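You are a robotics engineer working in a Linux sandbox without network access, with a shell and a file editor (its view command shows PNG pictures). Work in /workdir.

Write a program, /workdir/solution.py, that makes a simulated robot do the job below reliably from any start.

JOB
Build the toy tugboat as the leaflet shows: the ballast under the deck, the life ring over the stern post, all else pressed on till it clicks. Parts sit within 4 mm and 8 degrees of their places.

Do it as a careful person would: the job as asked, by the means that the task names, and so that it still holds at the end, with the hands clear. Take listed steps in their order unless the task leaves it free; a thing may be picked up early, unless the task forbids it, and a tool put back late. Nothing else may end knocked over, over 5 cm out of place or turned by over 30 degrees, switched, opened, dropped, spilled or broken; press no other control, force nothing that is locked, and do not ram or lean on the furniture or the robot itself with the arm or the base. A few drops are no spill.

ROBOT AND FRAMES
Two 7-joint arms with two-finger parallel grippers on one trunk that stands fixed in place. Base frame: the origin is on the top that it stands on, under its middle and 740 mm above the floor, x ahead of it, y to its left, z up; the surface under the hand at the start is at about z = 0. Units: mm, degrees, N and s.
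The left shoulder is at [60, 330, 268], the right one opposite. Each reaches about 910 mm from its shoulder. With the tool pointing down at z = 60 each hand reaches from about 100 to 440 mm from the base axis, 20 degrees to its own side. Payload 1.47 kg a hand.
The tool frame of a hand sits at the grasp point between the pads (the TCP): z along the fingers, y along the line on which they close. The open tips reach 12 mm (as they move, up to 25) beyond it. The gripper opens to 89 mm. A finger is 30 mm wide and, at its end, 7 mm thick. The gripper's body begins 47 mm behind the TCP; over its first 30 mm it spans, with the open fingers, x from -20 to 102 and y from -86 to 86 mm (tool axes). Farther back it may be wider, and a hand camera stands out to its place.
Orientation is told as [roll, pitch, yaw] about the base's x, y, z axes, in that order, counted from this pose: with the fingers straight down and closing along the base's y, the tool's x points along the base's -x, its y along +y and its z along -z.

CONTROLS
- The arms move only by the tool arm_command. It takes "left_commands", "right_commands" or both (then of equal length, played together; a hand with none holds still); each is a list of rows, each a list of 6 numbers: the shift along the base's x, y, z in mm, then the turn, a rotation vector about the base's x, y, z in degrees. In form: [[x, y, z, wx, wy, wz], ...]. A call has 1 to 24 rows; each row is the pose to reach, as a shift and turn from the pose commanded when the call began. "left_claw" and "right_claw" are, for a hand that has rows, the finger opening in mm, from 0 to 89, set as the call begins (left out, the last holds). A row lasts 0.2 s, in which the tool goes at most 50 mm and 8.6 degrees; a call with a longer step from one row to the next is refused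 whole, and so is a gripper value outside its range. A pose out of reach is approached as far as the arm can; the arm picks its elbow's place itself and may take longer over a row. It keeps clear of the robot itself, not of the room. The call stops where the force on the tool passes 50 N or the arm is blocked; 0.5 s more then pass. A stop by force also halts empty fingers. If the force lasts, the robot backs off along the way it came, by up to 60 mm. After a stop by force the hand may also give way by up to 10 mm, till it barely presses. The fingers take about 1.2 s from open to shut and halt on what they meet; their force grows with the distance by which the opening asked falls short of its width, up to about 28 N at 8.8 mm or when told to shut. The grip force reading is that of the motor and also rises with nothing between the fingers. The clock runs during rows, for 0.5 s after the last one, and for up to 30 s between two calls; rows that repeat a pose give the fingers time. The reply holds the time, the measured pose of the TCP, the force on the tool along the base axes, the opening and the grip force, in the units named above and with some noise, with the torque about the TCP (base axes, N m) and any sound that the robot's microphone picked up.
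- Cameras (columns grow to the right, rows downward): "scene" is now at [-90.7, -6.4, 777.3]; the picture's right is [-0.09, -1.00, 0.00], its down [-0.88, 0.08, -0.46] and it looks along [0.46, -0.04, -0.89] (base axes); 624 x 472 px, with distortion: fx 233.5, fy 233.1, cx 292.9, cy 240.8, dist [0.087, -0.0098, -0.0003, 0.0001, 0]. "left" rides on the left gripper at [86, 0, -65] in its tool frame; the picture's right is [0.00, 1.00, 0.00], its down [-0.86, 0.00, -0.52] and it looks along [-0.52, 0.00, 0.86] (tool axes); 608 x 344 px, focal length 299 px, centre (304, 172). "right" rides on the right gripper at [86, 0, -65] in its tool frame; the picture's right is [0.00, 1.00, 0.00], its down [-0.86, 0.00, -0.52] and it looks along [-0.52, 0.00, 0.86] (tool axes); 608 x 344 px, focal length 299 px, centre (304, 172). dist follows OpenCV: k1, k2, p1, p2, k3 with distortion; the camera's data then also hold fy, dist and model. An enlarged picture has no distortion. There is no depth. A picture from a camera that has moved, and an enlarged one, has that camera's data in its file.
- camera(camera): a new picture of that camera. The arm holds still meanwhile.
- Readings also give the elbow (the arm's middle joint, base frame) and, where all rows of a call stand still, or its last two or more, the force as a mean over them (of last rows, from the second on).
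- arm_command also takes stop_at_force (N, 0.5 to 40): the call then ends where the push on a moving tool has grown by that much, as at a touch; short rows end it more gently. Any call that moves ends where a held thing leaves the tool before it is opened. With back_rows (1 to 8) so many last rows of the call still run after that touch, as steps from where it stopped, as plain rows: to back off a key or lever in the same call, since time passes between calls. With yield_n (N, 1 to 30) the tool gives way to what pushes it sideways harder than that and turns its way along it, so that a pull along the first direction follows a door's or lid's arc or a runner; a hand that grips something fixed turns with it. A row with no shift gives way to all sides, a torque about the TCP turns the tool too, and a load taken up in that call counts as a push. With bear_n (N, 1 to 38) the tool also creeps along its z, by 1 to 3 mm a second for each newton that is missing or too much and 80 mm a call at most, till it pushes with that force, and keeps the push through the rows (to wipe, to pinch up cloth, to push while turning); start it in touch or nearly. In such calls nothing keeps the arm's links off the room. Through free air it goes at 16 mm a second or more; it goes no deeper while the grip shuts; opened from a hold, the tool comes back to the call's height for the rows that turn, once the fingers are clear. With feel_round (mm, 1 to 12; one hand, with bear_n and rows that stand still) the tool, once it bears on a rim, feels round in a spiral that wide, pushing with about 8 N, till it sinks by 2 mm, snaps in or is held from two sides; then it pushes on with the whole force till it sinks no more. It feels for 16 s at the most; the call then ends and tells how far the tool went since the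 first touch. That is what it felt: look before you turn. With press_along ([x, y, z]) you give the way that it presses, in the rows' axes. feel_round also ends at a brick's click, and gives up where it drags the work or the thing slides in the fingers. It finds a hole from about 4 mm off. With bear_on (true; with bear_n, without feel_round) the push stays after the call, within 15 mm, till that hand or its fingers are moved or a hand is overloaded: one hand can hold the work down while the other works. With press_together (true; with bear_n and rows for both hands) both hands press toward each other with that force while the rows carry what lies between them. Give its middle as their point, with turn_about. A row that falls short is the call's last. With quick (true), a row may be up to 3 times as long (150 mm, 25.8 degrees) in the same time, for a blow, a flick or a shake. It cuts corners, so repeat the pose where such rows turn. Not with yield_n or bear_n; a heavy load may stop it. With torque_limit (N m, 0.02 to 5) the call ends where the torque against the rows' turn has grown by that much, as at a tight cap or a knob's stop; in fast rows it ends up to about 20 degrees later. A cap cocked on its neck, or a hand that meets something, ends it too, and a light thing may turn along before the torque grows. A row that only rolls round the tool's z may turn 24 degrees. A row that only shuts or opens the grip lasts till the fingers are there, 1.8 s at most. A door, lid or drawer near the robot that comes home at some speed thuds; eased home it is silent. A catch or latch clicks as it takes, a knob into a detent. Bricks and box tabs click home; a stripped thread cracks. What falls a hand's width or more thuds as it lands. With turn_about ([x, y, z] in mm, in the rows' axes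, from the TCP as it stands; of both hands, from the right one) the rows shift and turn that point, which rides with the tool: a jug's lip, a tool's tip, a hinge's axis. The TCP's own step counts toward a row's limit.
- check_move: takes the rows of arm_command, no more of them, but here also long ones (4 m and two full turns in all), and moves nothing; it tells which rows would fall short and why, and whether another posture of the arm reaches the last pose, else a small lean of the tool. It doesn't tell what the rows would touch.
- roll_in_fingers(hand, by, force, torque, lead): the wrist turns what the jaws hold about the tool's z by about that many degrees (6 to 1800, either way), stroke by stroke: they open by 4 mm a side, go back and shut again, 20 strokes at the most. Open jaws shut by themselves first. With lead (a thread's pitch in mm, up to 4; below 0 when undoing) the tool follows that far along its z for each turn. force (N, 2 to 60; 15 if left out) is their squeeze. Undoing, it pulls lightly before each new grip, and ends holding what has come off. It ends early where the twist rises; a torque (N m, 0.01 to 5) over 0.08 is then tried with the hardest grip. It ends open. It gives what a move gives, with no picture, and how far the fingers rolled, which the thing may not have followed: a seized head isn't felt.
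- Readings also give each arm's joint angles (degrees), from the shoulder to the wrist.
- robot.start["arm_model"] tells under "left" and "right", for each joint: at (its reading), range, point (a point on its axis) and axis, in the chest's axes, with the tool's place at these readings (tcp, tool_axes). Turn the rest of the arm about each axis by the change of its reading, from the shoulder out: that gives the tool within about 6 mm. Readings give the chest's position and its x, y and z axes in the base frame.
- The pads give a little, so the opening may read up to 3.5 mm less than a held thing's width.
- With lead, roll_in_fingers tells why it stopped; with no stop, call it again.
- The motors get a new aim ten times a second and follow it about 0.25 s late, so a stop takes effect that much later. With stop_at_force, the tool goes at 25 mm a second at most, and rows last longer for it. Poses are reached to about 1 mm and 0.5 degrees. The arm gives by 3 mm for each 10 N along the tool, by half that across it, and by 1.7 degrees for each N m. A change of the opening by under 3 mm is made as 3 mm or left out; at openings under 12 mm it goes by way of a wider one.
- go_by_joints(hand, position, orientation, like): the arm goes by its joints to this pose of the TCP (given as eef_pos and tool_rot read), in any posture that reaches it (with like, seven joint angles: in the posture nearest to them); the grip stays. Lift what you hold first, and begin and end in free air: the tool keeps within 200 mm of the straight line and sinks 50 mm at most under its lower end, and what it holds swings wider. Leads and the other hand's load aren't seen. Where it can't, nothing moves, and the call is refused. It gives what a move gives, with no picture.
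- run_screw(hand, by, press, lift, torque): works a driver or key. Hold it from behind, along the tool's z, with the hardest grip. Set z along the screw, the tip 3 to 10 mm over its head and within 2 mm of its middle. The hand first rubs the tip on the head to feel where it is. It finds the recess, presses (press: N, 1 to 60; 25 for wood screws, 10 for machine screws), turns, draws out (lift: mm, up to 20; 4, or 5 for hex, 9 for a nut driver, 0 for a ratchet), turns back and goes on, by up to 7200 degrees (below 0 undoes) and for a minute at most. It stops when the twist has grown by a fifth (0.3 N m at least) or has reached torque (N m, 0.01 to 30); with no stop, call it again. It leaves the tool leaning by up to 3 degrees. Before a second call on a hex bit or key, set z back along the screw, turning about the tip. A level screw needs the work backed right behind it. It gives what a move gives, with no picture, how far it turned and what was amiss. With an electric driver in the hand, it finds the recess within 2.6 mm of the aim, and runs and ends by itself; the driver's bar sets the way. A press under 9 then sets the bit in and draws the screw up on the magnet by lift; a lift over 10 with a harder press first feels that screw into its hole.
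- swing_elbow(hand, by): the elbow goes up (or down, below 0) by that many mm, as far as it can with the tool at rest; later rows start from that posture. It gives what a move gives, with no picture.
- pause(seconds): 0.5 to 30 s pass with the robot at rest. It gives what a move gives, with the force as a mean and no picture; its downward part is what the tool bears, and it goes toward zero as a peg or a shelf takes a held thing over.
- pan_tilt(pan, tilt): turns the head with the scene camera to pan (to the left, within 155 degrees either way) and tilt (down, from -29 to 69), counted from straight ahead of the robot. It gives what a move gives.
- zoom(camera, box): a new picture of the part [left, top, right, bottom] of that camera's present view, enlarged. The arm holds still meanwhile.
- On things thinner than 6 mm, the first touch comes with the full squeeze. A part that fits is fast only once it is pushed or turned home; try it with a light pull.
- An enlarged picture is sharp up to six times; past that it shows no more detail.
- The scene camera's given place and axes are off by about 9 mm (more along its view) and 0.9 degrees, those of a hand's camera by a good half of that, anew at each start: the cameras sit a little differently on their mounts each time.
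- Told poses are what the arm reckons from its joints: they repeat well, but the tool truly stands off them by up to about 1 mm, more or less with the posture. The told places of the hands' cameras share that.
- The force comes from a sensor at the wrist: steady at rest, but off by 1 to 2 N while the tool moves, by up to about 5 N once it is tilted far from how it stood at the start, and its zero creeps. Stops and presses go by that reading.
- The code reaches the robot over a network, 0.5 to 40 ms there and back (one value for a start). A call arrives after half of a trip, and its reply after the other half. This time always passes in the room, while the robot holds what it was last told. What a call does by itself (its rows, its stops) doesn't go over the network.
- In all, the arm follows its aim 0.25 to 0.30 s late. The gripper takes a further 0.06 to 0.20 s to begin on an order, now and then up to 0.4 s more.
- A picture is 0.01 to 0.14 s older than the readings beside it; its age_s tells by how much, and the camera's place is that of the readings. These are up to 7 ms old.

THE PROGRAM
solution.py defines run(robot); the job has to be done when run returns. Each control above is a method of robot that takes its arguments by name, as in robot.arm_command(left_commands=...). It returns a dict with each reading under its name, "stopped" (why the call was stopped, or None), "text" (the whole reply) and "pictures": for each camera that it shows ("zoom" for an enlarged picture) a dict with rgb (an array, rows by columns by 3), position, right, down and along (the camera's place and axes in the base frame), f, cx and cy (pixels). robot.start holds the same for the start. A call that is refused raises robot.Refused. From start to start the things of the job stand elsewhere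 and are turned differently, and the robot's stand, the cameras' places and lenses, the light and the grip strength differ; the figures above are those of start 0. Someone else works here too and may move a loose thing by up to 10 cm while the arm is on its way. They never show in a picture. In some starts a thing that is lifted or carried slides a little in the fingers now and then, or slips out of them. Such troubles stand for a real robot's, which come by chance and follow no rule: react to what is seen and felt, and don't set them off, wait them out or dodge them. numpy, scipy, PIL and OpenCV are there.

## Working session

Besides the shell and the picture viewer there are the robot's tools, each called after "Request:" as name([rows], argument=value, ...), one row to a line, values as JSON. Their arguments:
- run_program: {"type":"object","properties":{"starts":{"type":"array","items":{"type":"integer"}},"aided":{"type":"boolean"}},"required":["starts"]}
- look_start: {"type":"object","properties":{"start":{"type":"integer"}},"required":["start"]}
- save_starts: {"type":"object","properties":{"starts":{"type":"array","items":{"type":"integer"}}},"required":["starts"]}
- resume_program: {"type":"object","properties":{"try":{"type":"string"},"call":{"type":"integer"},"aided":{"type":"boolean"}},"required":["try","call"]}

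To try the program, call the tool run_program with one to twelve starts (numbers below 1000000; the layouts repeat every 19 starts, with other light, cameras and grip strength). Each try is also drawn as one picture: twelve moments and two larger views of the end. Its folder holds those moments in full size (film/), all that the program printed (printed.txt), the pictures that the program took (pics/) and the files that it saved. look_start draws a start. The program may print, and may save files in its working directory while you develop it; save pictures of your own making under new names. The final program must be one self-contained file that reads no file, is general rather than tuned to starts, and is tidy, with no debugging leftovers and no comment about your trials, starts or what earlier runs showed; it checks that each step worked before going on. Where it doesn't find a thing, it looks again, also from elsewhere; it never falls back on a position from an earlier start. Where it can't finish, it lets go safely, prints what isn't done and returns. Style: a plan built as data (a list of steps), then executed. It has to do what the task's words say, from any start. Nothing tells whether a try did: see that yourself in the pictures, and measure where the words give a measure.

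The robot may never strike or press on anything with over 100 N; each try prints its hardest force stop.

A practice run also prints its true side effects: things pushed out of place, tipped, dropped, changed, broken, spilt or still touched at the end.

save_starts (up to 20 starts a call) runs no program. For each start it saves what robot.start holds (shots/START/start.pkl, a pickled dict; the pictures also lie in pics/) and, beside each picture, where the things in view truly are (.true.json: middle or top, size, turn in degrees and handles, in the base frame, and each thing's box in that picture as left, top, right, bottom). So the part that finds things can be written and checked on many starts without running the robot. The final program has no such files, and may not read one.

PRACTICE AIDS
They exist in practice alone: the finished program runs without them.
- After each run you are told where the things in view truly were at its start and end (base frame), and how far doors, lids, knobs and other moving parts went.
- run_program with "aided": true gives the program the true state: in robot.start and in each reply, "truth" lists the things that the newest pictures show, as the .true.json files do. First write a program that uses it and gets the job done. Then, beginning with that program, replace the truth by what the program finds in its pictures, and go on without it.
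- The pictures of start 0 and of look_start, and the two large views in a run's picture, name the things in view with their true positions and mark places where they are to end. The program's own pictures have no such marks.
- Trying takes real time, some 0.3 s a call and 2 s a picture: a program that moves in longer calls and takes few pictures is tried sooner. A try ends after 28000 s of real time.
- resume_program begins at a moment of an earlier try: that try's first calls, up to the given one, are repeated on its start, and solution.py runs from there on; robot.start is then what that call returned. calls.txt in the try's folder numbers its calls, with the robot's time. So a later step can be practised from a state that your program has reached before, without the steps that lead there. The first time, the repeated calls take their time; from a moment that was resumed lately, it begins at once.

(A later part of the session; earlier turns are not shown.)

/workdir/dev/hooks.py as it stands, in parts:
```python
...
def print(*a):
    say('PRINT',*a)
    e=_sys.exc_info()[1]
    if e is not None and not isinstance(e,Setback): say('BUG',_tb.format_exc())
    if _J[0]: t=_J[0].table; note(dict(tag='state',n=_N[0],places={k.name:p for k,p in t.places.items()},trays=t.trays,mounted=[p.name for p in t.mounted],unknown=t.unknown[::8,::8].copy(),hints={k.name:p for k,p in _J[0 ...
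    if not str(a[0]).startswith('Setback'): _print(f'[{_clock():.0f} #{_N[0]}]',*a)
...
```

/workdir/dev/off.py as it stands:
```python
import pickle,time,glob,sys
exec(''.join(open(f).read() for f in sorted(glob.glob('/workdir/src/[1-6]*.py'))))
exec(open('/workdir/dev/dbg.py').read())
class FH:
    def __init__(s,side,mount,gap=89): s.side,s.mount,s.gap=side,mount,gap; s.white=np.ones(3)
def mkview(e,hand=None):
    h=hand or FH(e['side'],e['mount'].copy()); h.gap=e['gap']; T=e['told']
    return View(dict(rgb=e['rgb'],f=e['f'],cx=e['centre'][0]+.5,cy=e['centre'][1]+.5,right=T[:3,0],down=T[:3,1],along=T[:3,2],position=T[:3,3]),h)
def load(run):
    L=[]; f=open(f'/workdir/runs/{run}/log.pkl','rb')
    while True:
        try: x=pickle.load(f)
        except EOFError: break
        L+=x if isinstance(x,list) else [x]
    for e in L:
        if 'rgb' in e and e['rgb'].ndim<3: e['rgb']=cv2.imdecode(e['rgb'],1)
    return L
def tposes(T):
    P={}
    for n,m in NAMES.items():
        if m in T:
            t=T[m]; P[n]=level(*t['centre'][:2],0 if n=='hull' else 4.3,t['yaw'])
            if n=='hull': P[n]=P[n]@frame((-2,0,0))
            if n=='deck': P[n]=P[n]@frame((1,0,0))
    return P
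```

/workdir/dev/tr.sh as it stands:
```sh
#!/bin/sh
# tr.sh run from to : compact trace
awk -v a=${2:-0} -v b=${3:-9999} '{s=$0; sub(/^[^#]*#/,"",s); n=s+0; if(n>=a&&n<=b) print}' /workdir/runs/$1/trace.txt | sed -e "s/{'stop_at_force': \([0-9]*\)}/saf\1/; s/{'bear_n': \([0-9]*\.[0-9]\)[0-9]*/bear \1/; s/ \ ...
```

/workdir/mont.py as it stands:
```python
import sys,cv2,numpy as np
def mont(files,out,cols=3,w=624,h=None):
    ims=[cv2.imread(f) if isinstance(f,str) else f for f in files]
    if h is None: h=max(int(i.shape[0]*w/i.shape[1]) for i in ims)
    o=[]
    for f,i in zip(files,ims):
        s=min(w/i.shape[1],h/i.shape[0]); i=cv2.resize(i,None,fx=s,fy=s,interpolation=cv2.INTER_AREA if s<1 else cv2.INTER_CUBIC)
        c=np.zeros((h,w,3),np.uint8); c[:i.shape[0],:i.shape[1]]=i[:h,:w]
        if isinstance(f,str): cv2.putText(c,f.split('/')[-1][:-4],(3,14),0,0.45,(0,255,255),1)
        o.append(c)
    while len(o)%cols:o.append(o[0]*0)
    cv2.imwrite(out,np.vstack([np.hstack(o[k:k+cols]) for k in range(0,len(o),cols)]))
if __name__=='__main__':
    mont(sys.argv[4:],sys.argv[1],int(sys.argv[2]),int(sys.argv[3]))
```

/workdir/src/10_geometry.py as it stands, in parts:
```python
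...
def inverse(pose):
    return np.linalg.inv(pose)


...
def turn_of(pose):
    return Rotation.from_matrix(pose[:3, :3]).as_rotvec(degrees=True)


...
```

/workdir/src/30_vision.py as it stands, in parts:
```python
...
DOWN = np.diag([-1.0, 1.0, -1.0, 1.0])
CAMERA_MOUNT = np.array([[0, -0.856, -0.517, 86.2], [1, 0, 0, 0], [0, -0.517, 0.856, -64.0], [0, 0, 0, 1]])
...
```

Request:
run_program(starts=[76,77,78,80,84,92,93,95,96], aided=true)

```text
start 76: the program ran to its end; ended at 751 s after 475 calls; force stops 0; side effects: none; picture: runs/023_start76/film.png
truly, at the start (base frame, mm): tugboat hull middle [209.0, -58.0, 33.0], turned -85.0 degrees; ballast block middle [194.0, 264.0, 13.0], turned -83.0 degrees; life ring middle [203.0, 188.0, 9.0], turned -83.0 degrees; tugboat deck middle [281.0, 210.0, 15.0], turned -83.0 degrees; tugboat cabin middle [281.0, -298.0, 20.0], turned -92.0 degrees; wheelhouse middle [278.0, -372.0, 19.0], turned -92.0 degrees; wheelhouse roof middle [275.0, -444.0, 13.0], turned -92.0 degrees; roof lamp middle [194.0, -439.0, 15.0], turned -92.0 degrees; tugboat funnel middle [199.0, -295.0, 29.0], turned -92.0 degrees; funnel top middle [196.0, -367.0, 11.0], turned -92.0 degrees; toy sailor middle [211.0, 128.0, 22.0], turned -83.0 degrees; tugboat leaflet middle [482.0, -40.0, 133.0], turned -98.0 degrees; deck tray middle [244.0, 205.0, 6.0], turned -83.0 degrees
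truly, at the end (base frame, mm): tugboat hull middle [207.0, -54.0, 33.0], turned -85.0 degrees; life ring middle [201.0, 12.0, 50.0], turned 110.0 degrees; tugboat deck middle [206.0, -51.0, 47.0], turned -85.0 degrees; tugboat cabin middle [207.0, -64.0, 61.0], turned -85.0 degrees; wheelhouse middle [207.0, -64.0, 86.0], turned 95.0 degrees; roof lamp middle [194.0, -439.0, 15.0], turned -92.0 degrees; tugboat funnel middle [204.0, -20.0, 70.0], turned -42.0 degrees; funnel top middle [204.0, -20.0, 94.0], turned 19.0 degrees; toy sailor middle [212.0, -110.0, 63.0], turned -85.0 degrees
[751 #475] Gave up at the step 'mount'. Not on the boat: roof, lamp.

start 77: the program ran to its end; ended at 939 s after 518 calls; force stops 0; side effects: none; picture: runs/023_start77/film.png
truly, at the start (base frame, mm): tugboat hull middle [384.0, 196.0, 33.0], turned -94.0 degrees; ballast block middle [626.0, 474.0, 13.0], turned -135.0 degrees; life ring middle [572.0, 420.0, 9.0], turned -135.0 degrees; tugboat deck middle [637.0, 372.0, 15.0], turned -135.0 degrees; tugboat cabin middle [283.0, 4.0, 20.0], turned -137.0 degrees; wheelhouse middle [229.0, -46.0, 19.0], turned -137.0 degrees; wheelhouse roof middle [176.0, -95.0, 13.0], turned -137.0 degrees; roof lamp middle [121.0, -34.0, 15.0], turned -137.0 degrees; tugboat funnel middle [227.0, 64.0, 29.0], turned -137.0 degrees; funnel top middle [174.0, 15.0, 11.0], turned -137.0 degrees; toy sailor middle [529.0, 377.0, 22.0], turned -135.0 degrees; tugboat leaflet middle [593.0, 62.0, 133.0], turned -134.0 degrees; cabin tray middle [203.0, -16.0, 6.0], turned -137.0 degrees; deck tray middle [610.0, 398.0, 6.0], turned -135.0 degrees
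truly, at the end (base frame, mm): tugboat hull middle [386.0, 196.0, 33.0], turned -93.0 degrees; ballast block middle [386.0, 197.0, 25.0], turned 87.0 degrees; life ring middle [570.0, 421.0, 9.0], turned -137.0 degrees; tugboat deck middle [454.0, 252.0, 27.0], turned -92.0 degrees; tugboat cabin middle [283.0, 4.0, 20.0], turned -137.0 degrees; wheelhouse middle [229.0, -46.0, 19.0], turned -137.0 degrees; wheelhouse roof middle [176.0, -95.0, 13.0], turned -137.0 degrees; roof lamp middle [121.0, -34.0, 15.0], turned -137.0 degrees; tugboat funnel middle [227.0, 64.0, 29.0], turned -137.0 degrees; funnel top middle [174.0, 15.0, 11.0], turned -137.0 degrees; toy sailor middle [529.0, 378.0, 22.0], turned -135.0 degrees
[939 #518] Gave up at the step 'mount'. Not on the boat: deck, funnel, cabin, sailor, life ring, funnel top, wheelhouse, roof, lamp.

start 78: the program ran to its end; ended at 1073 s after 739 calls; force stops 0; side effects: none; picture: runs/023_start78/film.png
truly, at the start (base frame, mm): tugboat hull middle [194.0, -60.0, 33.0], turned 8.0 degrees; ballast block middle [205.0, 312.0, 13.0], turned -92.0 degrees; life ring middle [203.0, 235.0, 9.0], turned -92.0 degrees; tugboat deck middle [283.0, 245.0, 15.0], turned -92.0 degrees; tugboat cabin middle [283.0, -198.0, 20.0], turned -97.0 degrees; wheelhouse middle [274.0, -271.0, 19.0], turned -97.0 degrees; wheelhouse roof middle [266.0, -343.0, 13.0], turned -97.0 degrees; roof lamp middle [185.0, -331.0, 15.0], turned -97.0 degrees; tugboat funnel middle [201.0, -188.0, 29.0], turned -97.0 degrees; funnel top middle [193.0, -259.0, 11.0], turned -97.0 degrees; toy sailor middle [201.0, 175.0, 22.0], turned -92.0 degrees; tugboat leaflet middle [496.0, 70.0, 133.0], turned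 -92.0 degrees; cabin tray middle [235.0, -264.0, 6.0], turned -97.0 degrees; deck tray middle [245.0, 246.0, 6.0], turned -92.0 degrees
truly, at the end (base frame, mm): tugboat hull middle [195.0, -57.0, 33.0], turned 8.0 degrees; life ring middle [129.0, -67.0, 50.0], turned -68.0 degrees; tugboat deck middle [192.0, -58.0, 47.0], turned 9.0 degrees; tugboat cabin middle [205.0, -56.0, 61.0], turned 8.0 degrees; wheelhouse middle [205.0, -56.0, 86.0], turned -171.0 degrees; wheelhouse roof middle [250.0, -324.0, 13.0], turned -96.0 degrees; roof lamp middle [187.0, -342.0, 15.0], turned -96.0 degrees; tugboat funnel middle [161.0, -62.0, 70.0], turned -73.0 degrees; funnel top middle [161.0, -62.0, 94.0], turned 131.0 degrees; toy sailor middle [250.0, -49.0, 63.0], turned 8.0 degrees; yellow t-shirt middle [309.0, 550.0, 42.0], its own corners (two of the hem, then the upper outer ends) [[309.0, 623.0, 5.0], [323.0, 550.0, 5.0], [215.0, 496.0, 5.0], [394.0, 599.0, 5.0]], the middle of its top edge [300.0, 470.0, 11.0], 19% lying open; small washing basket middle [310.0, 550.0, 43.0], turned -180.0 degrees
[1073 #739] Gave up at the step 'mount'. Not on the boat: roof, lamp.

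start 80: the program ran to its end; ended at 223 s after 112 calls; force stops 0; side effects: none; picture: runs/023_start80/film.png
truly, at the start (base frame, mm): tugboat hull middle [196.0, -100.0, 33.0], turned -83.0 degrees; ballast block middle [194.0, 268.0, 13.0], turned -84.0 degrees; life ring middle [202.0, 192.0, 9.0], turned -84.0 degrees; tugboat deck middle [280.0, 212.0, 15.0], turned -84.0 degrees; tugboat cabin middle [268.0, -277.0, 20.0], turned -84.0 degrees; wheelhouse middle [275.0, -350.0, 19.0], turned -84.0 degrees; wheelhouse roof middle [282.0, -422.0, 13.0], turned -84.0 degrees; roof lamp middle [201.0, -428.0, 15.0], turned -84.0 degrees; tugboat funnel middle [186.0, -285.0, 29.0], turned -84.0 degrees; funnel top middle [193.0, -356.0, 11.0], turned -84.0 degrees; toy sailor middle [208.0, 132.0, 22.0], turned -84.0 degrees; tugboat leaflet middle [484.0, -76.0, 133.0], turned -93.0 degrees; deck tray middle [243.0, 208.0, 6.0], turned -84.0 degrees
truly, at the end (base frame, mm): tugboat hull middle [196.0, -100.0, 33.0], turned -83.0 degrees; ballast block middle [205.0, 127.0, 13.0], turned 90.0 degrees; life ring middle [202.0, 191.0, 9.0], turned -84.0 degrees; tugboat deck middle [280.0, 212.0, 15.0], turned -84.0 degrees; tugboat cabin middle [268.0, -277.0, 20.0], turned -84.0 degrees; wheelhouse middle [275.0, -350.0, 19.0], turned -84.0 degrees; wheelhouse roof middle [282.0, -422.0, 13.0], turned -84.0 degrees; roof lamp middle [201.0, -428.0, 15.0], turned -84.0 degrees; tugboat funnel middle [186.0, -285.0, 29.0], turned -84.0 degrees; funnel top middle [193.0, -356.0, 11.0], turned -84.0 degrees; toy sailor middle [254.0, -123.0, 9.0], turned -147.0 degrees; yellow t-shirt middle [309.0, 450.0, 42.0], its own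 corners (two of the hem, then the upper outer ends) [[309.0, 523.0, 5.0], [323.0, 450.0, 5.0], [215.0, 396.0, 5.0], [394.0, 499.0, 5.0]], the middle of its top edge [300.0, 370.0, 11.0], 19% lying open
[223 #112] Gave up at the step 'mount'. Not on the boat: ballast, deck, funnel, cabin, sailor, life ring, funnel top, wheelhouse, roof, lamp.

start 84: the program ran to its end; ended at 936 s after 731 calls; force stops 0; side effects: none; picture: runs/023_start84/film.png
truly, at the start (base frame, mm): tugboat hull middle [258.0, -112.0, 33.0], turned 1.0 degrees; ballast block middle [258.0, 285.0, 13.0], turned -87.0 degrees; life ring middle [262.0, 208.0, 9.0], turned -87.0 degrees; tugboat deck middle [341.0, 225.0, 15.0], turned -87.0 degrees; tugboat cabin middle [339.0, -269.0, 20.0], turned -89.0 degrees; wheelhouse middle [341.0, -343.0, 19.0], turned -89.0 degrees; wheelhouse roof middle [342.0, -415.0, 13.0], turned -89.0 degrees; roof lamp middle [260.0, -415.0, 15.0], turned -89.0 degrees; tugboat funnel middle [257.0, -271.0, 29.0], turned -89.0 degrees; funnel top middle [259.0, -343.0, 11.0], turned -89.0 degrees; toy sailor middle [266.0, 148.0, 22.0], turned -87.0 degrees; tugboat leaflet middle [509.0, -152.0, 133.0], turned -91.0 degrees; cabin tray middle [301.0, -342.0, 6.0], turned -89.0 degrees; deck tray middle [304.0, 222.0, 6.0], turned -87.0 degrees
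truly, at the end (base frame, mm): tugboat hull middle [252.0, -117.0, 33.0], turned 1.0 degrees; life ring middle [185.0, -117.0, 50.0], turned 61.0 degrees; tugboat deck middle [249.0, -117.0, 47.0], turned 1.0 degrees; tugboat cabin middle [262.0, -117.0, 61.0], turned -179.0 degrees; wheelhouse middle [262.0, -117.0, 86.0], turned 1.0 degrees; wheelhouse roof middle [262.0, -117.0, 104.0], turned 1.0 degrees; roof lamp middle [262.0, -117.0, 117.0], turned -14.0 degrees; tugboat funnel middle [218.0, -117.0, 70.0], turned -114.0 degrees; funnel top middle [218.0, -117.0, 94.0], turned -28.0 degrees; toy sailor middle [308.0, -116.0, 63.0], turned 1.0 degrees; yellow t-shirt middle [359.0, 499.0, 42.0], its own corners (two of the hem, then the upper outer ends) [[359.0, 573.0, 5.0], [373.0, 500.0, 5.0], [266.0, 446.0, 5.0], [444.0, 549.0, 5.0]], the middle of its top edge [350.0, 420.0, 11.0], 19% lying open; small washing basket middle [360.0, 500.0, 43.0], turned 180.0 degrees
[936 #731] The tugboat is built.

start 92: the program ran to its end; ended at 940 s after 469 calls; force stops 0; side effects: none; picture: runs/023_start92/film.png
truly, at the start (base frame, mm): tugboat hull middle [192.0, 73.0, 33.0], turned -108.0 degrees; ballast block middle [214.0, 417.0, 13.0], turned -100.0 degrees; life ring middle [200.0, 342.0, 9.0], turned -100.0 degrees; tugboat deck middle [281.0, 340.0, 15.0], turned -100.0 degrees; tugboat cabin middle [293.0, -109.0, 20.0], turned -93.0 degrees; wheelhouse middle [289.0, -183.0, 19.0], turned -93.0 degrees; wheelhouse roof middle [286.0, -255.0, 13.0], turned -93.0 degrees; roof lamp middle [204.0, -249.0, 15.0], turned -93.0 degrees; tugboat funnel middle [211.0, -105.0, 29.0], turned -93.0 degrees; funnel top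 middle [207.0, -177.0, 11.0], turned -93.0 degrees; toy sailor middle [190.0, 283.0, 22.0], turned -100.0 degrees; tugboat leaflet middle [505.0, 90.0, 133.0], turned -90.0 degrees; deck tray middle [244.0, 346.0, 6.0], turned -100.0 degrees; cabin tray middle [249.0, -179.0, 6.0], turned -93.0 degrees
truly, at the end (base frame, mm): tugboat hull middle [191.0, 75.0, 33.0], turned -109.0 degrees; life ring middle [200.0, 342.0, 9.0], turned -100.0 degrees; tugboat deck middle [192.0, 78.0, 47.0], turned -109.0 degrees; tugboat cabin middle [301.0, -1.0, 16.0], turned -60.0 degrees; wheelhouse middle [289.0, -183.0, 19.0], turned -93.0 degrees; wheelhouse roof middle [286.0, -255.0, 13.0], turned -93.0 degrees; roof lamp middle [204.0, -249.0, 15.0], turned -93.0 degrees; tugboat funnel middle [202.0, 108.0, 70.0], turned -78.0 degrees; funnel top middle [207.0, -177.0, 11.0], turned -93.0 degrees; toy sailor middle [190.0, 283.0, 22.0], turned -100.0 degrees; yellow t-shirt middle [309.0, 650.0, 42.0], its own corners (two of the hem, then the upper outer ends) [[308.0, 723.0, 5.0], [323.0, 650.0, 5.0], [215.0, 596.0, 5.0], [394.0, 699.0, 5.0]], the middle of its top edge [300.0, 570.0, 11.0], 19% lying open; small washing basket middle [310.0, 650.0, 43.0], turned -180.0 degrees
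[940 #469] Gave up at the step 'mount'. Not on the boat: cabin, sailor, life ring, funnel top, wheelhouse, roof, lamp.

start 93: the program ran to its end; ended at 961 s after 648 calls; force stops 0; side effects: none; picture: runs/023_start93/film.png
truly, at the start (base frame, mm): tugboat hull middle [202.0, 153.0, 33.0], turned -152.0 degrees; ballast block middle [202.0, 477.0, 13.0], turned -93.0 degrees; life ring middle [198.0, 400.0, 9.0], turned -93.0 degrees; tugboat deck middle [278.0, 409.0, 15.0], turned -93.0 degrees; tugboat cabin middle [265.0, -107.0, 20.0], turned -93.0 degrees; wheelhouse middle [261.0, -181.0, 19.0], turned -93.0 degrees; wheelhouse roof middle [258.0, -253.0, 13.0], turned -93.0 degrees; roof lamp middle [176.0, -247.0, 15.0], turned -93.0 degrees; tugboat funnel middle [183.0, -103.0, 29.0], turned -93.0 degrees; funnel top middle [180.0, -175.0, 11.0], turned -93.0 degrees; toy sailor middle [195.0, 340.0, 22.0], turned -93.0 degrees; tugboat leaflet middle [495.0, 146.0, 133.0], turned -91.0 degrees; deck tray middle [240.0, 410.0, 6.0], turned -93.0 degrees; yellow t-shirt middle [309.0, 649.0, 42.0], its own corners (two of the hem, then the upper outer ends) [[309.0, 723.0, 5.0], [323.0, 650.0, 5.0], [216.0, 596.0, 5.0], [394.0, 699.0, 5.0]], the middle of its top edge [300.0, 570.0, 11.0], 19% lying open; small washing basket middle [310.0, 650.0, 43.0], turned 180.0 degrees; cabin tray middle [222.0, -177.0, 6.0], turned -93.0 degrees
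truly, at the end (base frame, mm): tugboat hull middle [196.0, 157.0, 33.0], turned -151.0 degrees; life ring middle [254.0, 189.0, 50.0], turned -79.0 degrees; tugboat deck middle [199.0, 158.0, 47.0], turned -151.0 degrees; tugboat cabin middle [187.0, 152.0, 61.0], turned -151.0 degrees; wheelhouse middle [187.0, 152.0, 86.0], turned -151.0 degrees; wheelhouse roof middle [187.0, 152.0, 104.0], turned 29.0 degrees; roof lamp middle [187.0, 152.0, 117.0], turned -48.0 degrees; tugboat funnel middle [226.0, 173.0, 70.0], turned -57.0 degrees; funnel top middle [226.0, 173.0, 94.0], turned -64.0 degrees; toy sailor middle [147.0, 129.0, 63.0], turned -152.0 degrees; yellow t-shirt middle [309.0, 649.0, 42.0], its own corners (two of the hem, then the upper outer ends) [[309.0, 723.0, 5.0], [323.0, 650.0, 5.0], [216.0, 596.0, 5.0], [394.0, 699.0, 5.0]], the middle of its top edge [300.0, 570.0, 11.0], 19% lying open; small washing basket middle [310.0, 650.0, 43.0], turned 180.0 degrees
[961 #648] The tugboat is built.

start 95: the program ran to its end; ended at 1343 s after 814 calls; force stops 0; side effects: none; picture: runs/023_start95/film.png
truly, at the start (base frame, mm): tugboat hull middle [209.0, -58.0, 33.0], turned -85.0 degrees; ballast block middle [194.0, 264.0, 13.0], turned -83.0 degrees; life ring middle [203.0, 188.0, 9.0], turned -83.0 degrees; tugboat deck middle [281.0, 210.0, 15.0], turned -83.0 degrees; tugboat cabin middle [281.0, -298.0, 20.0], turned -92.0 degrees; wheelhouse middle [278.0, -372.0, 19.0], turned -92.0 degrees; wheelhouse roof middle [276.0, -444.0, 13.0], turned -92.0 degrees; roof lamp middle [194.0, -439.0, 15.0], turned -92.0 degrees; tugboat funnel middle [199.0, -295.0, 29.0], turned -92.0 degrees; funnel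 top middle [196.0, -367.0, 11.0], turned -92.0 degrees; toy sailor middle [211.0, 128.0, 22.0], turned -83.0 degrees; tugboat leaflet middle [482.0, -39.0, 133.0], turned -98.0 degrees; deck tray middle [244.0, 205.0, 6.0], turned -83.0 degrees
truly, at the end (base frame, mm): tugboat hull middle [208.0, -58.0, 33.0], turned -87.0 degrees; life ring middle [230.0, 230.0, 9.0], turned -97.0 degrees; wheelhouse middle [278.0, -372.0, 19.0], turned -92.0 degrees; wheelhouse roof middle [276.0, -444.0, 13.0], turned -92.0 degrees; roof lamp middle [194.0, -439.0, 15.0], turned -92.0 degrees; funnel top middle [196.0, -367.0, 11.0], turned -92.0 degrees; toy sailor middle [103.0, 137.0, 9.0], turned -45.0 degrees; yellow t-shirt middle [309.0, 450.0, 42.0], its own corners (two of the hem, then the upper outer ends) [[309.0, 523.0, 5.0], [323.0, 450.0, 5.0], [215.0, 396.0, 5.0], [394.0, 499.0, 5.0]], the middle of its top edge [300.0, 370.0, 11.0], 19% lying open
[620 #375] The cabin made no click.
[1343 #814] Gave up at the step 'mount'. Not on the boat: sailor, life ring, funnel top, wheelhouse, roof, lamp.

start 96: the program ran to its end; ended at 780 s after 410 calls; force stops 0; side effects: none; picture: runs/023_start96/film.png
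truly, at the start (base frame, mm): tugboat hull middle [384.0, 196.0, 33.0], turned -94.0 degrees; ballast block middle [626.0, 474.0, 13.0], turned -135.0 degrees; life ring middle [572.0, 420.0, 9.0], turned -135.0 degrees; tugboat deck middle [637.0, 372.0, 15.0], turned -135.0 degrees; tugboat cabin middle [283.0, 4.0, 20.0], turned -137.0 degrees; wheelhouse middle [229.0, -46.0, 19.0], turned -137.0 degrees; wheelhouse roof middle [176.0, -95.0, 13.0], turned -137.0 degrees; roof lamp middle [121.0, -34.0, 15.0], turned -137.0 degrees; tugboat funnel middle [227.0, 64.0, 29.0], turned -137.0 degrees; funnel top middle [174.0, 15.0, 11.0], turned -137.0 degrees; toy sailor middle [529.0, 377.0, 22.0], turned -135.0 degrees; tugboat leaflet middle [593.0, 62.0, 133.0], turned -134.0 degrees; deck tray middle [610.0, 398.0, 6.0], turned -135.0 degrees; cabin tray middle [203.0, -16.0, 6.0], turned -137.0 degrees
truly, at the end (base frame, mm): tugboat hull middle [384.0, 196.0, 33.0], turned -94.0 degrees; ballast block middle [532.0, 239.0, 9.0], turned -91.0 degrees; life ring middle [572.0, 420.0, 9.0], turned -135.0 degrees; tugboat deck middle [637.0, 372.0, 15.0], turned -135.0 degrees; tugboat cabin middle [283.0, 4.0, 20.0], turned -137.0 degrees; wheelhouse middle [229.0, -46.0, 19.0], turned -137.0 degrees; wheelhouse roof middle [176.0, -95.0, 13.0], turned -137.0 degrees; roof lamp middle [121.0, -34.0, 15.0], turned -137.0 degrees; tugboat funnel middle [227.0, 64.0, 29.0], turned -137.0 degrees; funnel top middle [174.0, 15.0, 11.0], turned -137.0 degrees; toy sailor middle [529.0, 377.0, 22.0], turned -135.0 degrees
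[780 #410] Gave up at the step 'mount'. Not on the boat: ballast, deck, funnel, cabin, sailor, life ring, funnel top, wheelhouse, roof, lamp.
```

```bash
cd /workdir && python3 dev/sum.py 023 | cut -c1-1100; grep -l BUG runs/023_*/trace.txt
```

```text
023_start76 751.3s ball:L{shift}<#86 hull isn't where it was.> deck:L{drop}<#128 deck slipped out of fingers.>XLbbb! funn:R~b! cabi:R<#212 cabin needs another grasp.>Rbb! sail:gggR(-2)~b! life:R{drop}*<#311 life ring slipped out of fingers.>XL ftop:R~b! whee:R~bb! R{drop}<#447 roof slipped out of fingers.>X<#462 right hand can't get to where it has to.><#463 right hand can't get to where it has to.><#464 right hand can't get to where it has to.><#465 right hand can't get to where it has to.><#466 right hand can't get to where it has to.><#467 right hand can't get to where it has to.><#468 right hand can't get to where it has to.><#469 right hand can't get to where it has to.><#470 right hand can't get to where it has to.><#475 Gave up at step 'mount'. Not on boat: roof, lamp.>
023_start77 939.4s ball:L{drop}*<#90 ballast slipped out of fingers.><#136 ballast is nowhere to be seen.><#184 ballast is nowhere to be seen.><#233 ballast is nowhere to be seen.>XXDRAG<#275 no hand can take ballast where it lies.>XXXXDRAG<#368 no hand can take ballast where it lies.>XL<#410 ballast didn't go onto its seat.><#424 ballast didn't go onto its seat.><#438 ballast didn't go onto its seat.>DL L{drop}<#492 deck slipped out of fingers.>X<#507 left hand can't get to where it has to.><#508 left hand can't get to where it has to.><#509 left hand can't get to where it has to.><#510 left hand can't get to where it has to.><#511 left hand can't get to where it has to.><#512 left hand can't get to where it has to.><#513 left hand can't get to where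 it has to.><#514 left hand can't get to where it has to.><#515 left hand can't get to where it has to.><#518 Gave up at step 'mount'. Not on boat: deck, funnel, cabin, s>
023_start78 1073.3s ball:L deck:L{shift}<#116 hull isn't where it was.>bb! funn:Rb! cabi:R{drop}*<#202 cabin slipped out of fingers.>XLb! sail:gL(-2)~b! life:L ftop:R{drop}<#387 funnel top slipped out of fingers.>XDRAG<#409 no hand can take funnel top where it lies.>XLbb! whee:L{drop}*<#476 wheelhouse slipped out of fingers.>XR~bbb! L<#545 there was no way on with roof.>XDRAG<#570 no hand can take roof where it lies.>XL<#601 left hand fell short of its aim.>L<#620 left hand fell short of its aim.>L<#639 left hand fell short of its aim.>L<#658 left hand fell short of its aim.>L<#677 left hand fell short of its aim.>L<#696 left hand fell short of its aim.>L<#715 left hand fell short of its aim.>L<#734 left hand fell short of its aim.><#739 Gave up at step 'mount'. Not on boat: roof, lamp.>
023_start80 222.8s  L{drop}<#86 ballast slipped out of fingers.>X<#100 left hand can't get to where it has to.><#101 left hand can't get to where it has to.><#102 left hand can't get to where it has to.><#103 left hand can't get to where it has to.><#104 left hand can't get to where it has to.><#105 left hand can't get to where it has to.><#106 left hand can't get to where it has to.><#107 left hand can't get to where it has to.><#108 left hand can't get to where it has to.><#112 Gave up at step 'mount'. Not on boat: ballast, deck, funnel,>
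023_start84 935.5s ball:R deck:Lbb! funn:R{drop}<#155 funnel slipped out of fingers.>XRDRbbb! cabi:R<#226 cabin needs another grasp.>R~bb! sail:gggL{shift}D(-3)R<#325 hull isn't where it was.>(-2)<#340 sailor didn't go onto its seat.>b! life:R{drop}<#374 life ring slipped out of fingers.>XXXR<#426 right hand fell short of its aim.>R<#523 there was no way on with life ring.>XR ftop:Rbbb! whee:R~bb! roof:R{drop}*<#656 roof slipped out of fingers.>XRb! lamp:Rbb! 
023_start92 939.8s ball:L(-2) deck:Lbb! funn:L{drop}<#146 funnel slipped out of fingers.>XLb! L{drop}*<#204 cabin slipped out of fingers.>XLDR<#256 fingers didn't get round cabin.>XR<#280 fingers didn't get round cabin.>XR<#304 fingers didn't get round cabin.>XR<#328 fingers didn't get round cabin.>XR<#352 fingers didn't get round cabin.>XR<#376 fingers didn't get round cabin.>XR<#400 fingers didn't get round cabin.>XR<#424 fingers didn't get round cabin.>XRDR<#464 right hand fell short of its aim.><#469 Gave up at step 'mount'. Not on boat: cabin, sailor, life ri>
023_start93 961.2s ball:L{drop}<#91 ballast slipped out of fingers.>XL deck:LbbbTbbb! funn:L{drop}*<#191 funnel slipped out of fingers.>XLbbb! cabi:R{shift}<#252 hull isn't where it was.>bbbTbbb! sail:ggLb! life:L ftop:L~bbbTbb! whee:L{drop}*<#428 wheelhouse slipped out of fingers.>X<#478 wheelhouse is nowhere to be seen.>XRDLD(-2)L~bbb! roof:Lbb! lamp:Rbbb! 
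023_start95 1342.6s ball:<#71 hull didn't show alike from all sides.>L{drop}<#105 ballast slipped out of fingers.>XRDR deck:R<#186 fingers didn't close on deck as they should.>XLbb! funn:R~bb! cabi:R<#271 cabin needs another grasp.>R<#282 fingers didn't get round cabin.>XR{drop}<#315 cabin slipped out of fingers.>XR<#343 right hand fell short of its aim.>~~bbbT<#375 The cabin made no click.> R<#381 sailor needs another grasp.>gggR{drop}<#422 sailor slipped out of fingers.>XLD(4)R<#479 fingers didn't close on sailor as they should.>XLDR<#538 fingers didn't close on sailor as they should.>XR<#567 fingers didn't close on sailor as they should.>XLD(2)LD(-3)R<#648 fingers didn't close on sailor as they should.>XR<#673 fingers didn't get round sailor.>XR<#712 fingers didn't close on sailor as they should.>XL<#744 fingers didn't close on sailor as they should.>XLDR<#809 fingers didn't close on sailor as they should.><#814 Gave up at step 'mount'. Not on boat: sailor, life ring, fun>
023_start96 780.4s  L{drop}<#84 ballast slipped out of fingers.>X<#103 no hand can take ballast where it lies.>X<#149 ballast is nowhere to be seen.>X<#197 ballast is nowhere to be seen.>X<#247 ballast is nowhere to be seen.>X<#297 ballast is nowhere to be seen.>X<#347 ballast is nowhere to be seen.>X<#369 no hand can take ballast where it lies.>X<#388 no hand can take ballast where it lies.>X<#407 no hand can take ballast where it lies.><#410 Gave up at step 'mount'. Not on boat: ballast, deck, funnel,>
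```

```bash
cd /workdir && f(){ echo "--- $1"; W=200 dev/tr.sh $1 $2 $3 | grep -v 'elbow\|unwound\| at ' | head -${4:-14}; }; f 023_start80 70 101; f 023_start76 440 463; f 023_start77 488 508; f 023_start96 80 104
```

```text
--- 023_start80
[101.4 #73] locate ballast [194.12 267.96 4.2 95.61 0] 0.99 ([194, 268, 13], -84, 0)
[112.0 #79] held ballast [194.74 267.49 97.05] [0.94, 0.92] gap 14.0
[114.2 #82] INJECT drop ballast [194 191 84 86 0.]
[120.2 #86] PRINT Setback: the ballast slipped out of the fingers.
[124.5 #90] notice ballast[203 126 4 90 0.]
[140.1 #99] examine ballast lead [203 126 13.] -> [203.8 127.1 13.4] [90.4 180] 0.96 3 ([205, 127, 13], 90, 180)
[156.6 #100] PRINT Setback: the left hand can't get to where it has to.
[164.3 #101] PRINT Setback: the left hand can't get to where it has to.
--- 023_start76
[635.8 #440] held roof [275.98 -442.45 88.17] [1, 0.99] gap 39.9
[642.7 #443] INJECT drop roof [210 -74 121 -89 0.]
[649.1 #447] PRINT Setback: the roof slipped out of the fingers.
[672.3 #461] examine roof lead [210 -57 104.] -> [206.2 -65.2 67.7] [94.8 9] 0.85 3 ([388, 32, 22], 172, 47)
[686.9 #462] PRINT Setback: the right hand can't get to where it has to.
[692.2 #463] PRINT Setback: the right hand can't get to where it has to.
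--- 023_start77
[843.1 #488] INJECT drop deck [446 250 84 -105 0.]
[849.7 #492] PRINT Setback: the deck slipped out of the fingers.
[879.3 #506] examine deck lead [385 184 10.] -> [376.4 203.9 -3.3] [-63.7 23.8] 0.9 3 ([454, 252, 27], -92, 46)
[890.3 #507] PRINT Setback: the left hand can't get to where it has to.
[894.9 #508] PRINT Setback: the left hand can't get to where it has to.
--- 023_start96
[116.6 #80] INJECT drop ballast [437 259 85 81 0.]
[122.3 #84] PRINT Setback: the ballast slipped out of the fingers.
[125.9 #88] notice ballast[531 240 0 90 0.]
[142.4 #97] examine ballast lead [371 194 9.] -> [383.4 198.1 29] [86.3 178.9] 0.82 3 ([532, 239, 9], -91, 0)
[170.8 #103] PRINT Setback: no hand can take the ballast where it lies.
```

```bash
cd /workdir && f(){ echo "--- $1"; W=200 dev/tr.sh $1 $2 $3 | grep -v 'elbow\|unwound\| at ' | head -${4:-14}; }; f 023_start95 0 95 12; f 023_start95 172 187; f 023_start95 268 283; f 023_start78 528 602 24; f 023_start92 236 281 20
```

```text
--- 023_start95
[0.0 #0] FAULTS drop ['ballast', 'cabin', 'sailor'] shift ['lamp']
[51.5 #40] notice hull[210 -59 -0 -89 0.] wheelhouse[277 -368 4 90 0.] cabin[280 -297 4 90 0.] life ring[207 178 4 0 0.] lamp[194 -431 4 0 0.] sailor[204 121 4 0 0.] ballast[197 253 4 90 0.] roof[277 
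[70.6 #53] calibrate right [209.35 -57.84 -0 -85.34 0] 0.92 [4.5 -0.91 -20.54 -0.13 -0.44 -0.95] ([209, -58, 33], -85, 0)
[98.9 #71] calibrate left [209.6 -55.04 0 -85.32 0] 0.79 [0 0 0 0 0 0.] ([209, -58, 33], -85, 0)
[98.9 #71] PRINT Setback: the hull didn't show alike from all sides.
[102.8 #74] notice hull[201 -61 -0 -85 0.]
[118.6 #86] calibrate left [209.26 -55.44 0 -85.27 0] 0.97 [-11.08 -1.1 -3.16 -0.62 0.12 0.16] ([209, -58, 33], -85, 0)
[118.6 #86] notice life ring[204 188 4 0 0.] roof[275 -444 4 90 0.] funnel top[195 -368 4 0 0.] funnel[198 -294 4 0 0.] lamp[193 -440 4 0 0.] wheelhouse[276 -374 4 90 0.] sailor[210 131 4 0 0.] cabin[
[118.6 #88] == ballast left [152 -26 41 26 14 0.] w 14 top 169.0
[126.2 #92] locate ballast [195.36 265.47 4.2 96.87 0] 0.96 ([194, 264, 13], -83, 0)
--- 023_start95
[257.1 #173] hull [208.81 -58.15 -85.3] [0.96] ([209, -58, 33], -85, 0)
[257.1 #173] seat ballast [-0.44 -0.16 0 0 -0 0] 0.94 ([208, -55, 25], 95, 0)
[257.1 #173] MOUNTED ballast
[257.1 #175] == deck right [573 67 38 30 -0 0.] w 21.6 top 106.0
[262.0 #179] locate deck [282.55 208.52 4.2 -83.79 0] 0.88 ([282, 211, 15], -84, 0)
[274.0 #186] not held deck [282.42 208.56 -83.8] [0.9, 0.99] gap 0.0
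[274.0 #186] PRINT Setback: the fingers didn't close on the deck as they should.
--- 023_start95
[432.8 #271] locate cabin [280.67 -299.62 4.2 87.82 0] 0.97 ([281, -298, 20], -92, 0)
[432.8 #271] not held cabin [286.31 -296.22 151.4] [0.53, 0.42] gap 49.7
[432.8 #271] PRINT Setback: the cabin needs another grasp.
[432.8 #273] == cabin right [223 8 38 80 0 0.] w 42 top 131.0
[441.0 #278] locate cabin [281.01 -299.24 4.2 87.9 0] 0.93 ([281, -298, 20], -92, 0)
[450.2 #282] not held cabin [281.58 -298.49 87.84] [0.41, 0.94] gap 49.7
[450.2 #282] PRINT Setback: the fingers didn't get round the cabin.
--- 023_start78
[744.4 #530] == roof left [703 -73 30 -17 -0 0.] w 40 top 349.0
[756.2 #535] locate roof [268.4 -353.87 4.2 83.89 0] 0.99 ([268, -353, 13], -96, 0)
[766.3 #541] held roof [267.87 -355.03 83.59] [0.99, 1] gap 39.9
[779.6 #543] left saf3 stop [268 -353.9 29.9] F [-0.8 0.1 0.2] gap 39.9
[782.8 #545] PRINT Setback: there was no way on with the roof.
[797.7 #553] notice roof[268 -353 4 90 0.]
[814.6 #563] examine roof lead [268 -353 13.] -> [268.1 -352.9 12] [83.9 0.4] 0.97 3 ([268, -354, 13], -96, 0)
[844.2 #568] right saf3 stop [261.5 -357.9 49.4] F [-0.1 0.5 1.1] gap 0.0
[846.4 #569] right {'bear_n': 4} [244.6 -327.6 49.4] F [0.9 0.3 2.7] gap 0.0
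[846.4 #569] drag [-17 30 0.]
[848.0 #570] PRINT Setback: no hand can take the roof where it lies.
[852.9 #575] notice roof[250 -323 4 90 0.]
[868.9 #584] examine roof lead [250 -323 13.] -> [250.7 -322.8 13.2] [83.7 0] 0.93 3 ([250, -324, 13], -96, 0)
[889.5 #588] cannot left 10 left: row 9, 10 (row 9: the arm would meet the other arm; short by 54.0 mm and 2.0 degrees; another posture of the arm reaches the last pose)
[889.5 #590] cannot left 20 left: row 12, 13, 14, 15, 16, 17, 18, 19, 20 (row 12: the arm would meet the other arm; short by 25.0 mm and 9.0 degrees; another posture of the arm
[889.5 #591] cannot left 20 left: row 12, 13, 14, 15, 16, 17, 18, 19, 20 (row 12: the arm would meet the other arm; short by 89.0 mm and 13.0 degrees; another posture of the ar
[889.5 #592] cannot left 20 left: row 12, 13, 14, 15, 16, 17, 18, 19, 20 (row 12: the arm would meet the other arm; short by 139.0 mm and 13.0 degrees; another posture of the a
[889.5 #593] cannot left 10 left: row 9, 10 (row 9: the arm would meet the other arm; short by 54.0 mm and 2.0 degrees; another posture of the arm reaches the last pose)
[889.5 #595] cannot left 20 left: row 12, 13, 14, 15, 16, 17, 18, 19, 20 (row 12: the arm would meet the other arm; short by 25.0 mm and 7.0 degrees; another posture of the arm
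[889.5 #596] cannot left 20 left: row 12, 13, 14, 15, 16, 17, 18, 19, 20 (row 12: the arm would meet the other arm; short by 89.0 mm and 9.0 degrees; another posture of the arm
[889.5 #597] cannot left 20 left: row 12, 13, 14, 15, 16, 17, 18, 19, 20 (row 12: the arm would meet the other arm; short by 139.0 mm and 9.0 degrees; another posture of the ar
[889.5 #599] == roof left [680 -74 30 157 -0 -0.] w 40 top 350.0
[899.7 #601] PRINT Setback: the left hand fell short of its aim.
[899.7 #602] cannot left 10 left: row 6 (row 6: the arm would meet the robot's body; short by 49.0 mm and 8.0 degrees; another posture of the arm reaches the last pose)
--- 023_start92
[370.8 #238] put down [340 -16 24 90 90.]
[370.8 #239] slip cabin [0.16 0 -0 0 -0 -0] 0.98
[377.1 #241] left saf3 stop [339.3 4.7 45] F [-0.2 -0.2 0.5] gap 42.0
[387.6 #248] == cabin right [445 51 28 -141 -76 0.] w 42 top 350.0
[395.4 #252] locate cabin [339.02 -14.74 24 101.01 90] 1.0 ([340, 1, 24], 90, 90)
[402.7 #254] right saf3 stop [338.8 18.1 34.4] F [0.3 0.2 0] gap 50.1
[405.1 #256] not held cabin [338.96 -14.61 -87.15] [0.22, 0.99] gap 50.1
[405.1 #256] PRINT Setback: the fingers didn't get round the cabin.
[411.7 #260] notice cabin[339 -16 24 90 90.]
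[431.1 #269] examine cabin lead [339 -0 24.] -> [339.5 0.9 24] [102.4 90] 0.9 3 ([340, 1, 24], 90, 90)
[431.1 #271] == cabin right [446 51 28 -141 -76 -0.] w 42 top 151.0
[459.8 #276] locate cabin [338.74 -14.46 24 101.95 90] 0.99 ([340, 1, 24], 90, 90)
[467.2 #278] right saf3 stop [337.9 18.8 33] F [0.2 -0.1 0.2] gap 50.1
[468.9 #280] not held cabin [338.59 -13.99 -146.56] [0.23, 0.9] gap 50.1
[468.9 #280] PRINT Setback: the fingers didn't get round the cabin.
```

Request:
save_starts(starts=[95])

```text
shots/95: start.pkl, pics/000_scene.true.json, pics/000_right.true.json, pics/000_left.true.json
```

```bash
cd /workdir && grep -h calibrate runs/0{1[3-9],2?}_*/trace.txt | sed 's/.*calibrate \([a-z]*\) \[[^]]*\] \([0-9.]*\) \[\([^]]*\)\].*/\1 \2 \3/' | sort -u | python3 -c "
import sys,numpy as np
R=np.array([[float(x) for x in l.split()[1:]] for l in sys.stdin]); print(len(R)); print('sd',R.std(0).round(2)); print('max',np.abs(R).max(0)); print(np.sort(R[:,0])[:8]); print(np.sort(np.abs(R[:,3]))[-10:]); print(np.sort(np.abs(R[:,1]))[-10:])"; cd runs/023_start95; ls | head -40 | tr '\n' ' '; python3 ../../mont.py /tmp/m.png 3 608 179_locate_deck.jpg 186_held_deck.jpg 278_locate_cabin.jpg 282_held_cabin.jpg 479_held_sailor.jpg 538_held_sailor.jpg
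```

```text
113
sd [0.04 2.98 2.71 6.5  0.33 0.3  0.33]
max [ 0.99 11.08  6.04 20.54  1.13  1.02  0.95]
[0.79 0.81 0.82 0.83 0.83 0.84 0.86 0.87]
[12.21 12.47 13.1  14.6  14.98 15.81 15.82 16.05 16.72 20.54]
[ 5.74  5.83  5.87  5.91  6.32  6.41  7.28  7.75  7.89 11.08]
092_locate_ballast.jpg 098_held_ballast.jpg 118_exam0_ballast.jpg 118_exam1_ballast.jpg 118_exam2_ballast.jpg 130_locate_ballast.jpg 136_held_ballast.jpg 141_slip_ballast.jpg 151_locate_ballast.jpg 157_held_ballast.jpg 162_slip_ballast.jpg 163_hull.jpg 166_hull.jpg 166_slip_ballast.jpg 170_hull.jpg 170_slip_ballast.jpg 173_hull.jpg 173_seat_ballast.jpg 179_locate_deck.jpg 186_held_deck.jpg 199_exam0_deck.jpg 199_exam1_deck.jpg 199_exam2_deck.jpg 208_locate_deck.jpg 214_held_deck.jpg 219_slip_deck.jpg 220_hull.jpg 223_slip_deck.jpg 227_slip_deck.jpg 240_locate_funnel.jpg 246_held_funnel.jpg 250_slip_funnel.jpg 251_hull.jpg 254_hull.jpg 254_slip_funnel.jpg 257_hull.jpg 257_slip_funnel.jpg 260_hull.jpg 260_slip_funnel.jpg 271_held_cabin.jpg 
```

View /tmp/m.png

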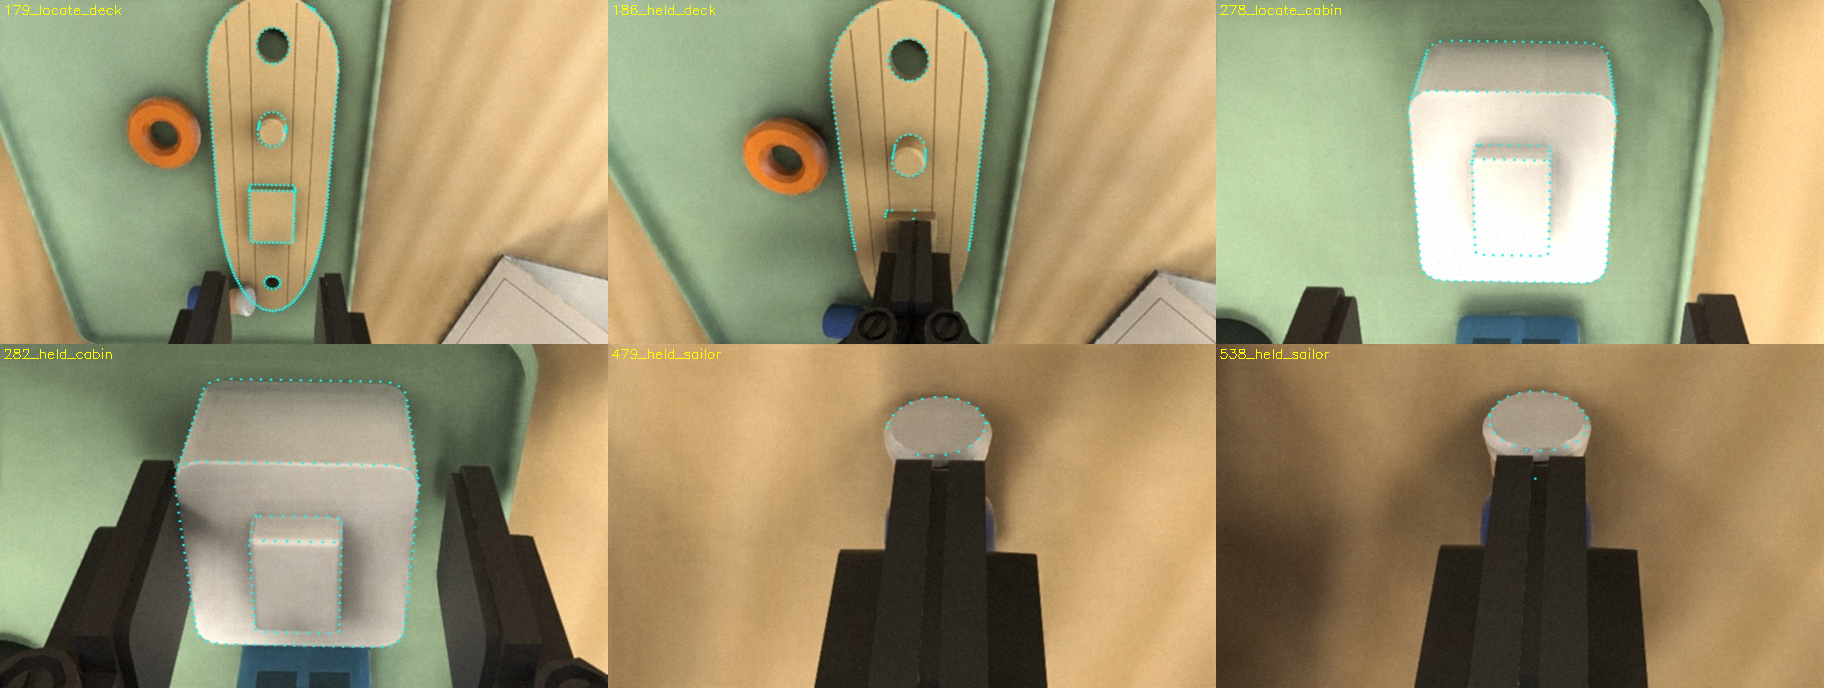

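```bash
cd /workdir && cat > /tmp/t.py <<'EOF'
exec(open('/workdir/dev/off.py').read())
import os
for s in sorted(os.listdir('/workdir/shots'),key=int):
    S=pickle.load(open(f'/workdir/shots/{s}/start.pkl','rb')); o=s
    for side in('left','right'):
        p=S['pictures'][side]; told=np.eye(4); told[:3,:3]=Rotation.from_matrix(np.c_[p['right'],p['down'],p['along']]).as_matrix(); told[:3,3]=p['position']
        T=np.eye(4); T[:3,:3]=Rotation.from_euler('xyz',S[side+'_tool_rot'],degrees=True).as_matrix()@DOWN[:3,:3]; T[:3,3]=S[side+'_eef_pos']
        M=inverse(T)@told; o+=f' {side} {M[:3,3].round(1)} {turn_of(inverse(CAMERA_MOUNT)@M).round(1)} f{p["f"]:.0f}'
    print(o)
EOF
python3 /tmp/t.py; python3 - <<'EOF'
import pickle
S=pickle.load(open('/workdir/shots/95/start.pkl','rb')); print([k for k in S]); print(S['text'][:1500] if 'text' in S else '')
EOF
```

```text
0 left [ 85.6   0.2 -64.1] [-0.1  0.  -0. ] f299 right [ 87.   -0.2 -64.3] [-0.1 -0.1 -0.1] f299
1 left [ 87.3  -0.1 -63.5] [-0.1  0.   0.1] f299 right [ 85.3   0.2 -64.2] [-0.1  0.1  0. ] f299
2 left [ 85.6   0.7 -63.8] [-0.1 -0.1 -0. ] f299 right [ 86.6  -0.8 -64.4] [-0.  0.  0.] f299
3 left [ 86.    0.5 -64. ] [-0.  -0.1 -0. ] f299 right [ 86.5  -0.6 -64.5] [-0. -0.  0.] f299
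4 left [ 86.2   0.7 -63.8] [-0.   0.  -0.1] f299 right [ 86.6  -0.8 -64.1] [-0.1  0.  -0.1] f299
5 left [ 85.4   0.4 -63.9] [-0.  -0.1 -0.1] f299 right [ 87.1  -0.7 -64.5] [ 0.  -0.  -0.1] f299
6 left [ 86.   -0.5 -63.9] [-0.1  0.  -0. ] f299 right [ 87.2   0.5 -64.3] [-0.1  0.  -0. ] f299
7 left [ 86.6   1.1 -63.9] [0.  0.  0.1] f299 right [ 85.6  -1.  -64.4] [-0.   0.1  0. ] f299
8 left [ 85.8  -0.1 -63.6] [-0.  0. -0.] f299 right [ 87.4   0.1 -64.3] [-0.  0. -0.] f299
9 left [ 87.3   0.4 -63.8] [ 0.1  0.  -0. ] f299 right [ 90.1  -0.3 -61.6] [ 0.1  0.  -0. ] f299
10 left [ 86.3  -0.9 -63.4] [ 0.  -0.1 -0. ] f299 right [ 86.8   1.2 -64.3] [ 0.  -0.1 -0. ] f299
11 left [ 86.8   1.2 -63.8] [-0.1 -0.1  0.1] f299 right [ 85.9  -0.8 -64.1] [-0.  -0.1  0.1] f299
12 left [ 85.9  -0.7 -64. ] [-0.1  0.1 -0. ] f299 right [ 87.1   0.9 -64.5] [-0.1  0.  -0. ] f299
13 left [ 87.    0.3 -64. ] [ 0. -0.  0.] f299 right [ 85.8  -0.4 -64.2] [ 0.  -0.   0.1] f299
14 left [ 85.8   0.3 -63.9] [-0. -0. -0.] f299 right [ 86.8  -0.2 -64.5] [ 0. -0. -0.] f299
15 left [ 86.2  -0.8 -63.9] [0.  0.1 0. ] f299 right [ 86.9   0.7 -64.3] [-0.   0.1  0. ] f299
16 left [ 86.6   0.6 -63.9] [ 0.   0.  -0.1] f299 right [ 85.6  -0.6 -64.4] [-0.  -0.1 -0.1] f299
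17 left [ 86.2  -0.6 -64. ] [-0.  -0.1 -0.1] f299 right [ 86.3   1.  -64.4] [ 0.  -0.  -0.1] f299
18 left [ 85.7   0.2 -63.6] [ 0.  0. -0.] f299 right [ 87.3  -0.3 -64.2] [-0.  -0.  -0.1] f299
95 left [ 86.1   1.  -64.2] [ 0.  -0.1 -0.1] f299 right [ 82.3  -0.9 -58. ] [-0.  -0.1  0. ] f299
['stopped', 'text', 'clock', 'left_eef_pos', 'left_tool_rot', 'left_force', 'left_torque', 'left_finger_gap', 'left_grasp_force', 'left_joint angles', 'left_elbow', 'right_eef_pos', 'right_tool_rot', 'right_force', 'right_torque', 'right_finger_gap', 'right_grasp_force', 'right_joint angles', 'right_elbow', 'chest position', 'chest axes', 'pictures', 'arm_model']
clock: 0.0
left_eef_pos: [390.6, -29.0, 328.2]
left_tool_rot: [0.1, -0.1, -0.2]
left_force: [0.0, 0.0, 0.0]
left_torque: [0.0, 0.0, 0.0]
left_finger_gap: 88.9
left_grasp_force: 0.1
left_joint angles: [42.4, 1.7, 5.1, 98.4, -0.2, 79.9, -132.6]
left_elbow: [101.9, 284.9, 558.9]
right_eef_pos: [76.0, -730.2, 359.9]
right_tool_rot: [0.0, 0.1, 0.1]
right_force: [0.0, 0.0, 0.0]
right_torque: [0.0, 0.0, 0.0]
right_finger_gap: 88.9
right_grasp_force: 0.0
right_joint angles: [-84.1, -14.8, -3.0, 110.7, -0.9, 84.2, 93.0]
right_elbow: [55.0, -306.0, 565.2]
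chest position: [-0.0, -0.1, 268.0]
chest axes: [[1.0, 0.0004, 0.0], [-0.0004, 1.0, 0.0], [0.0, 0.0, 1.0]]
```

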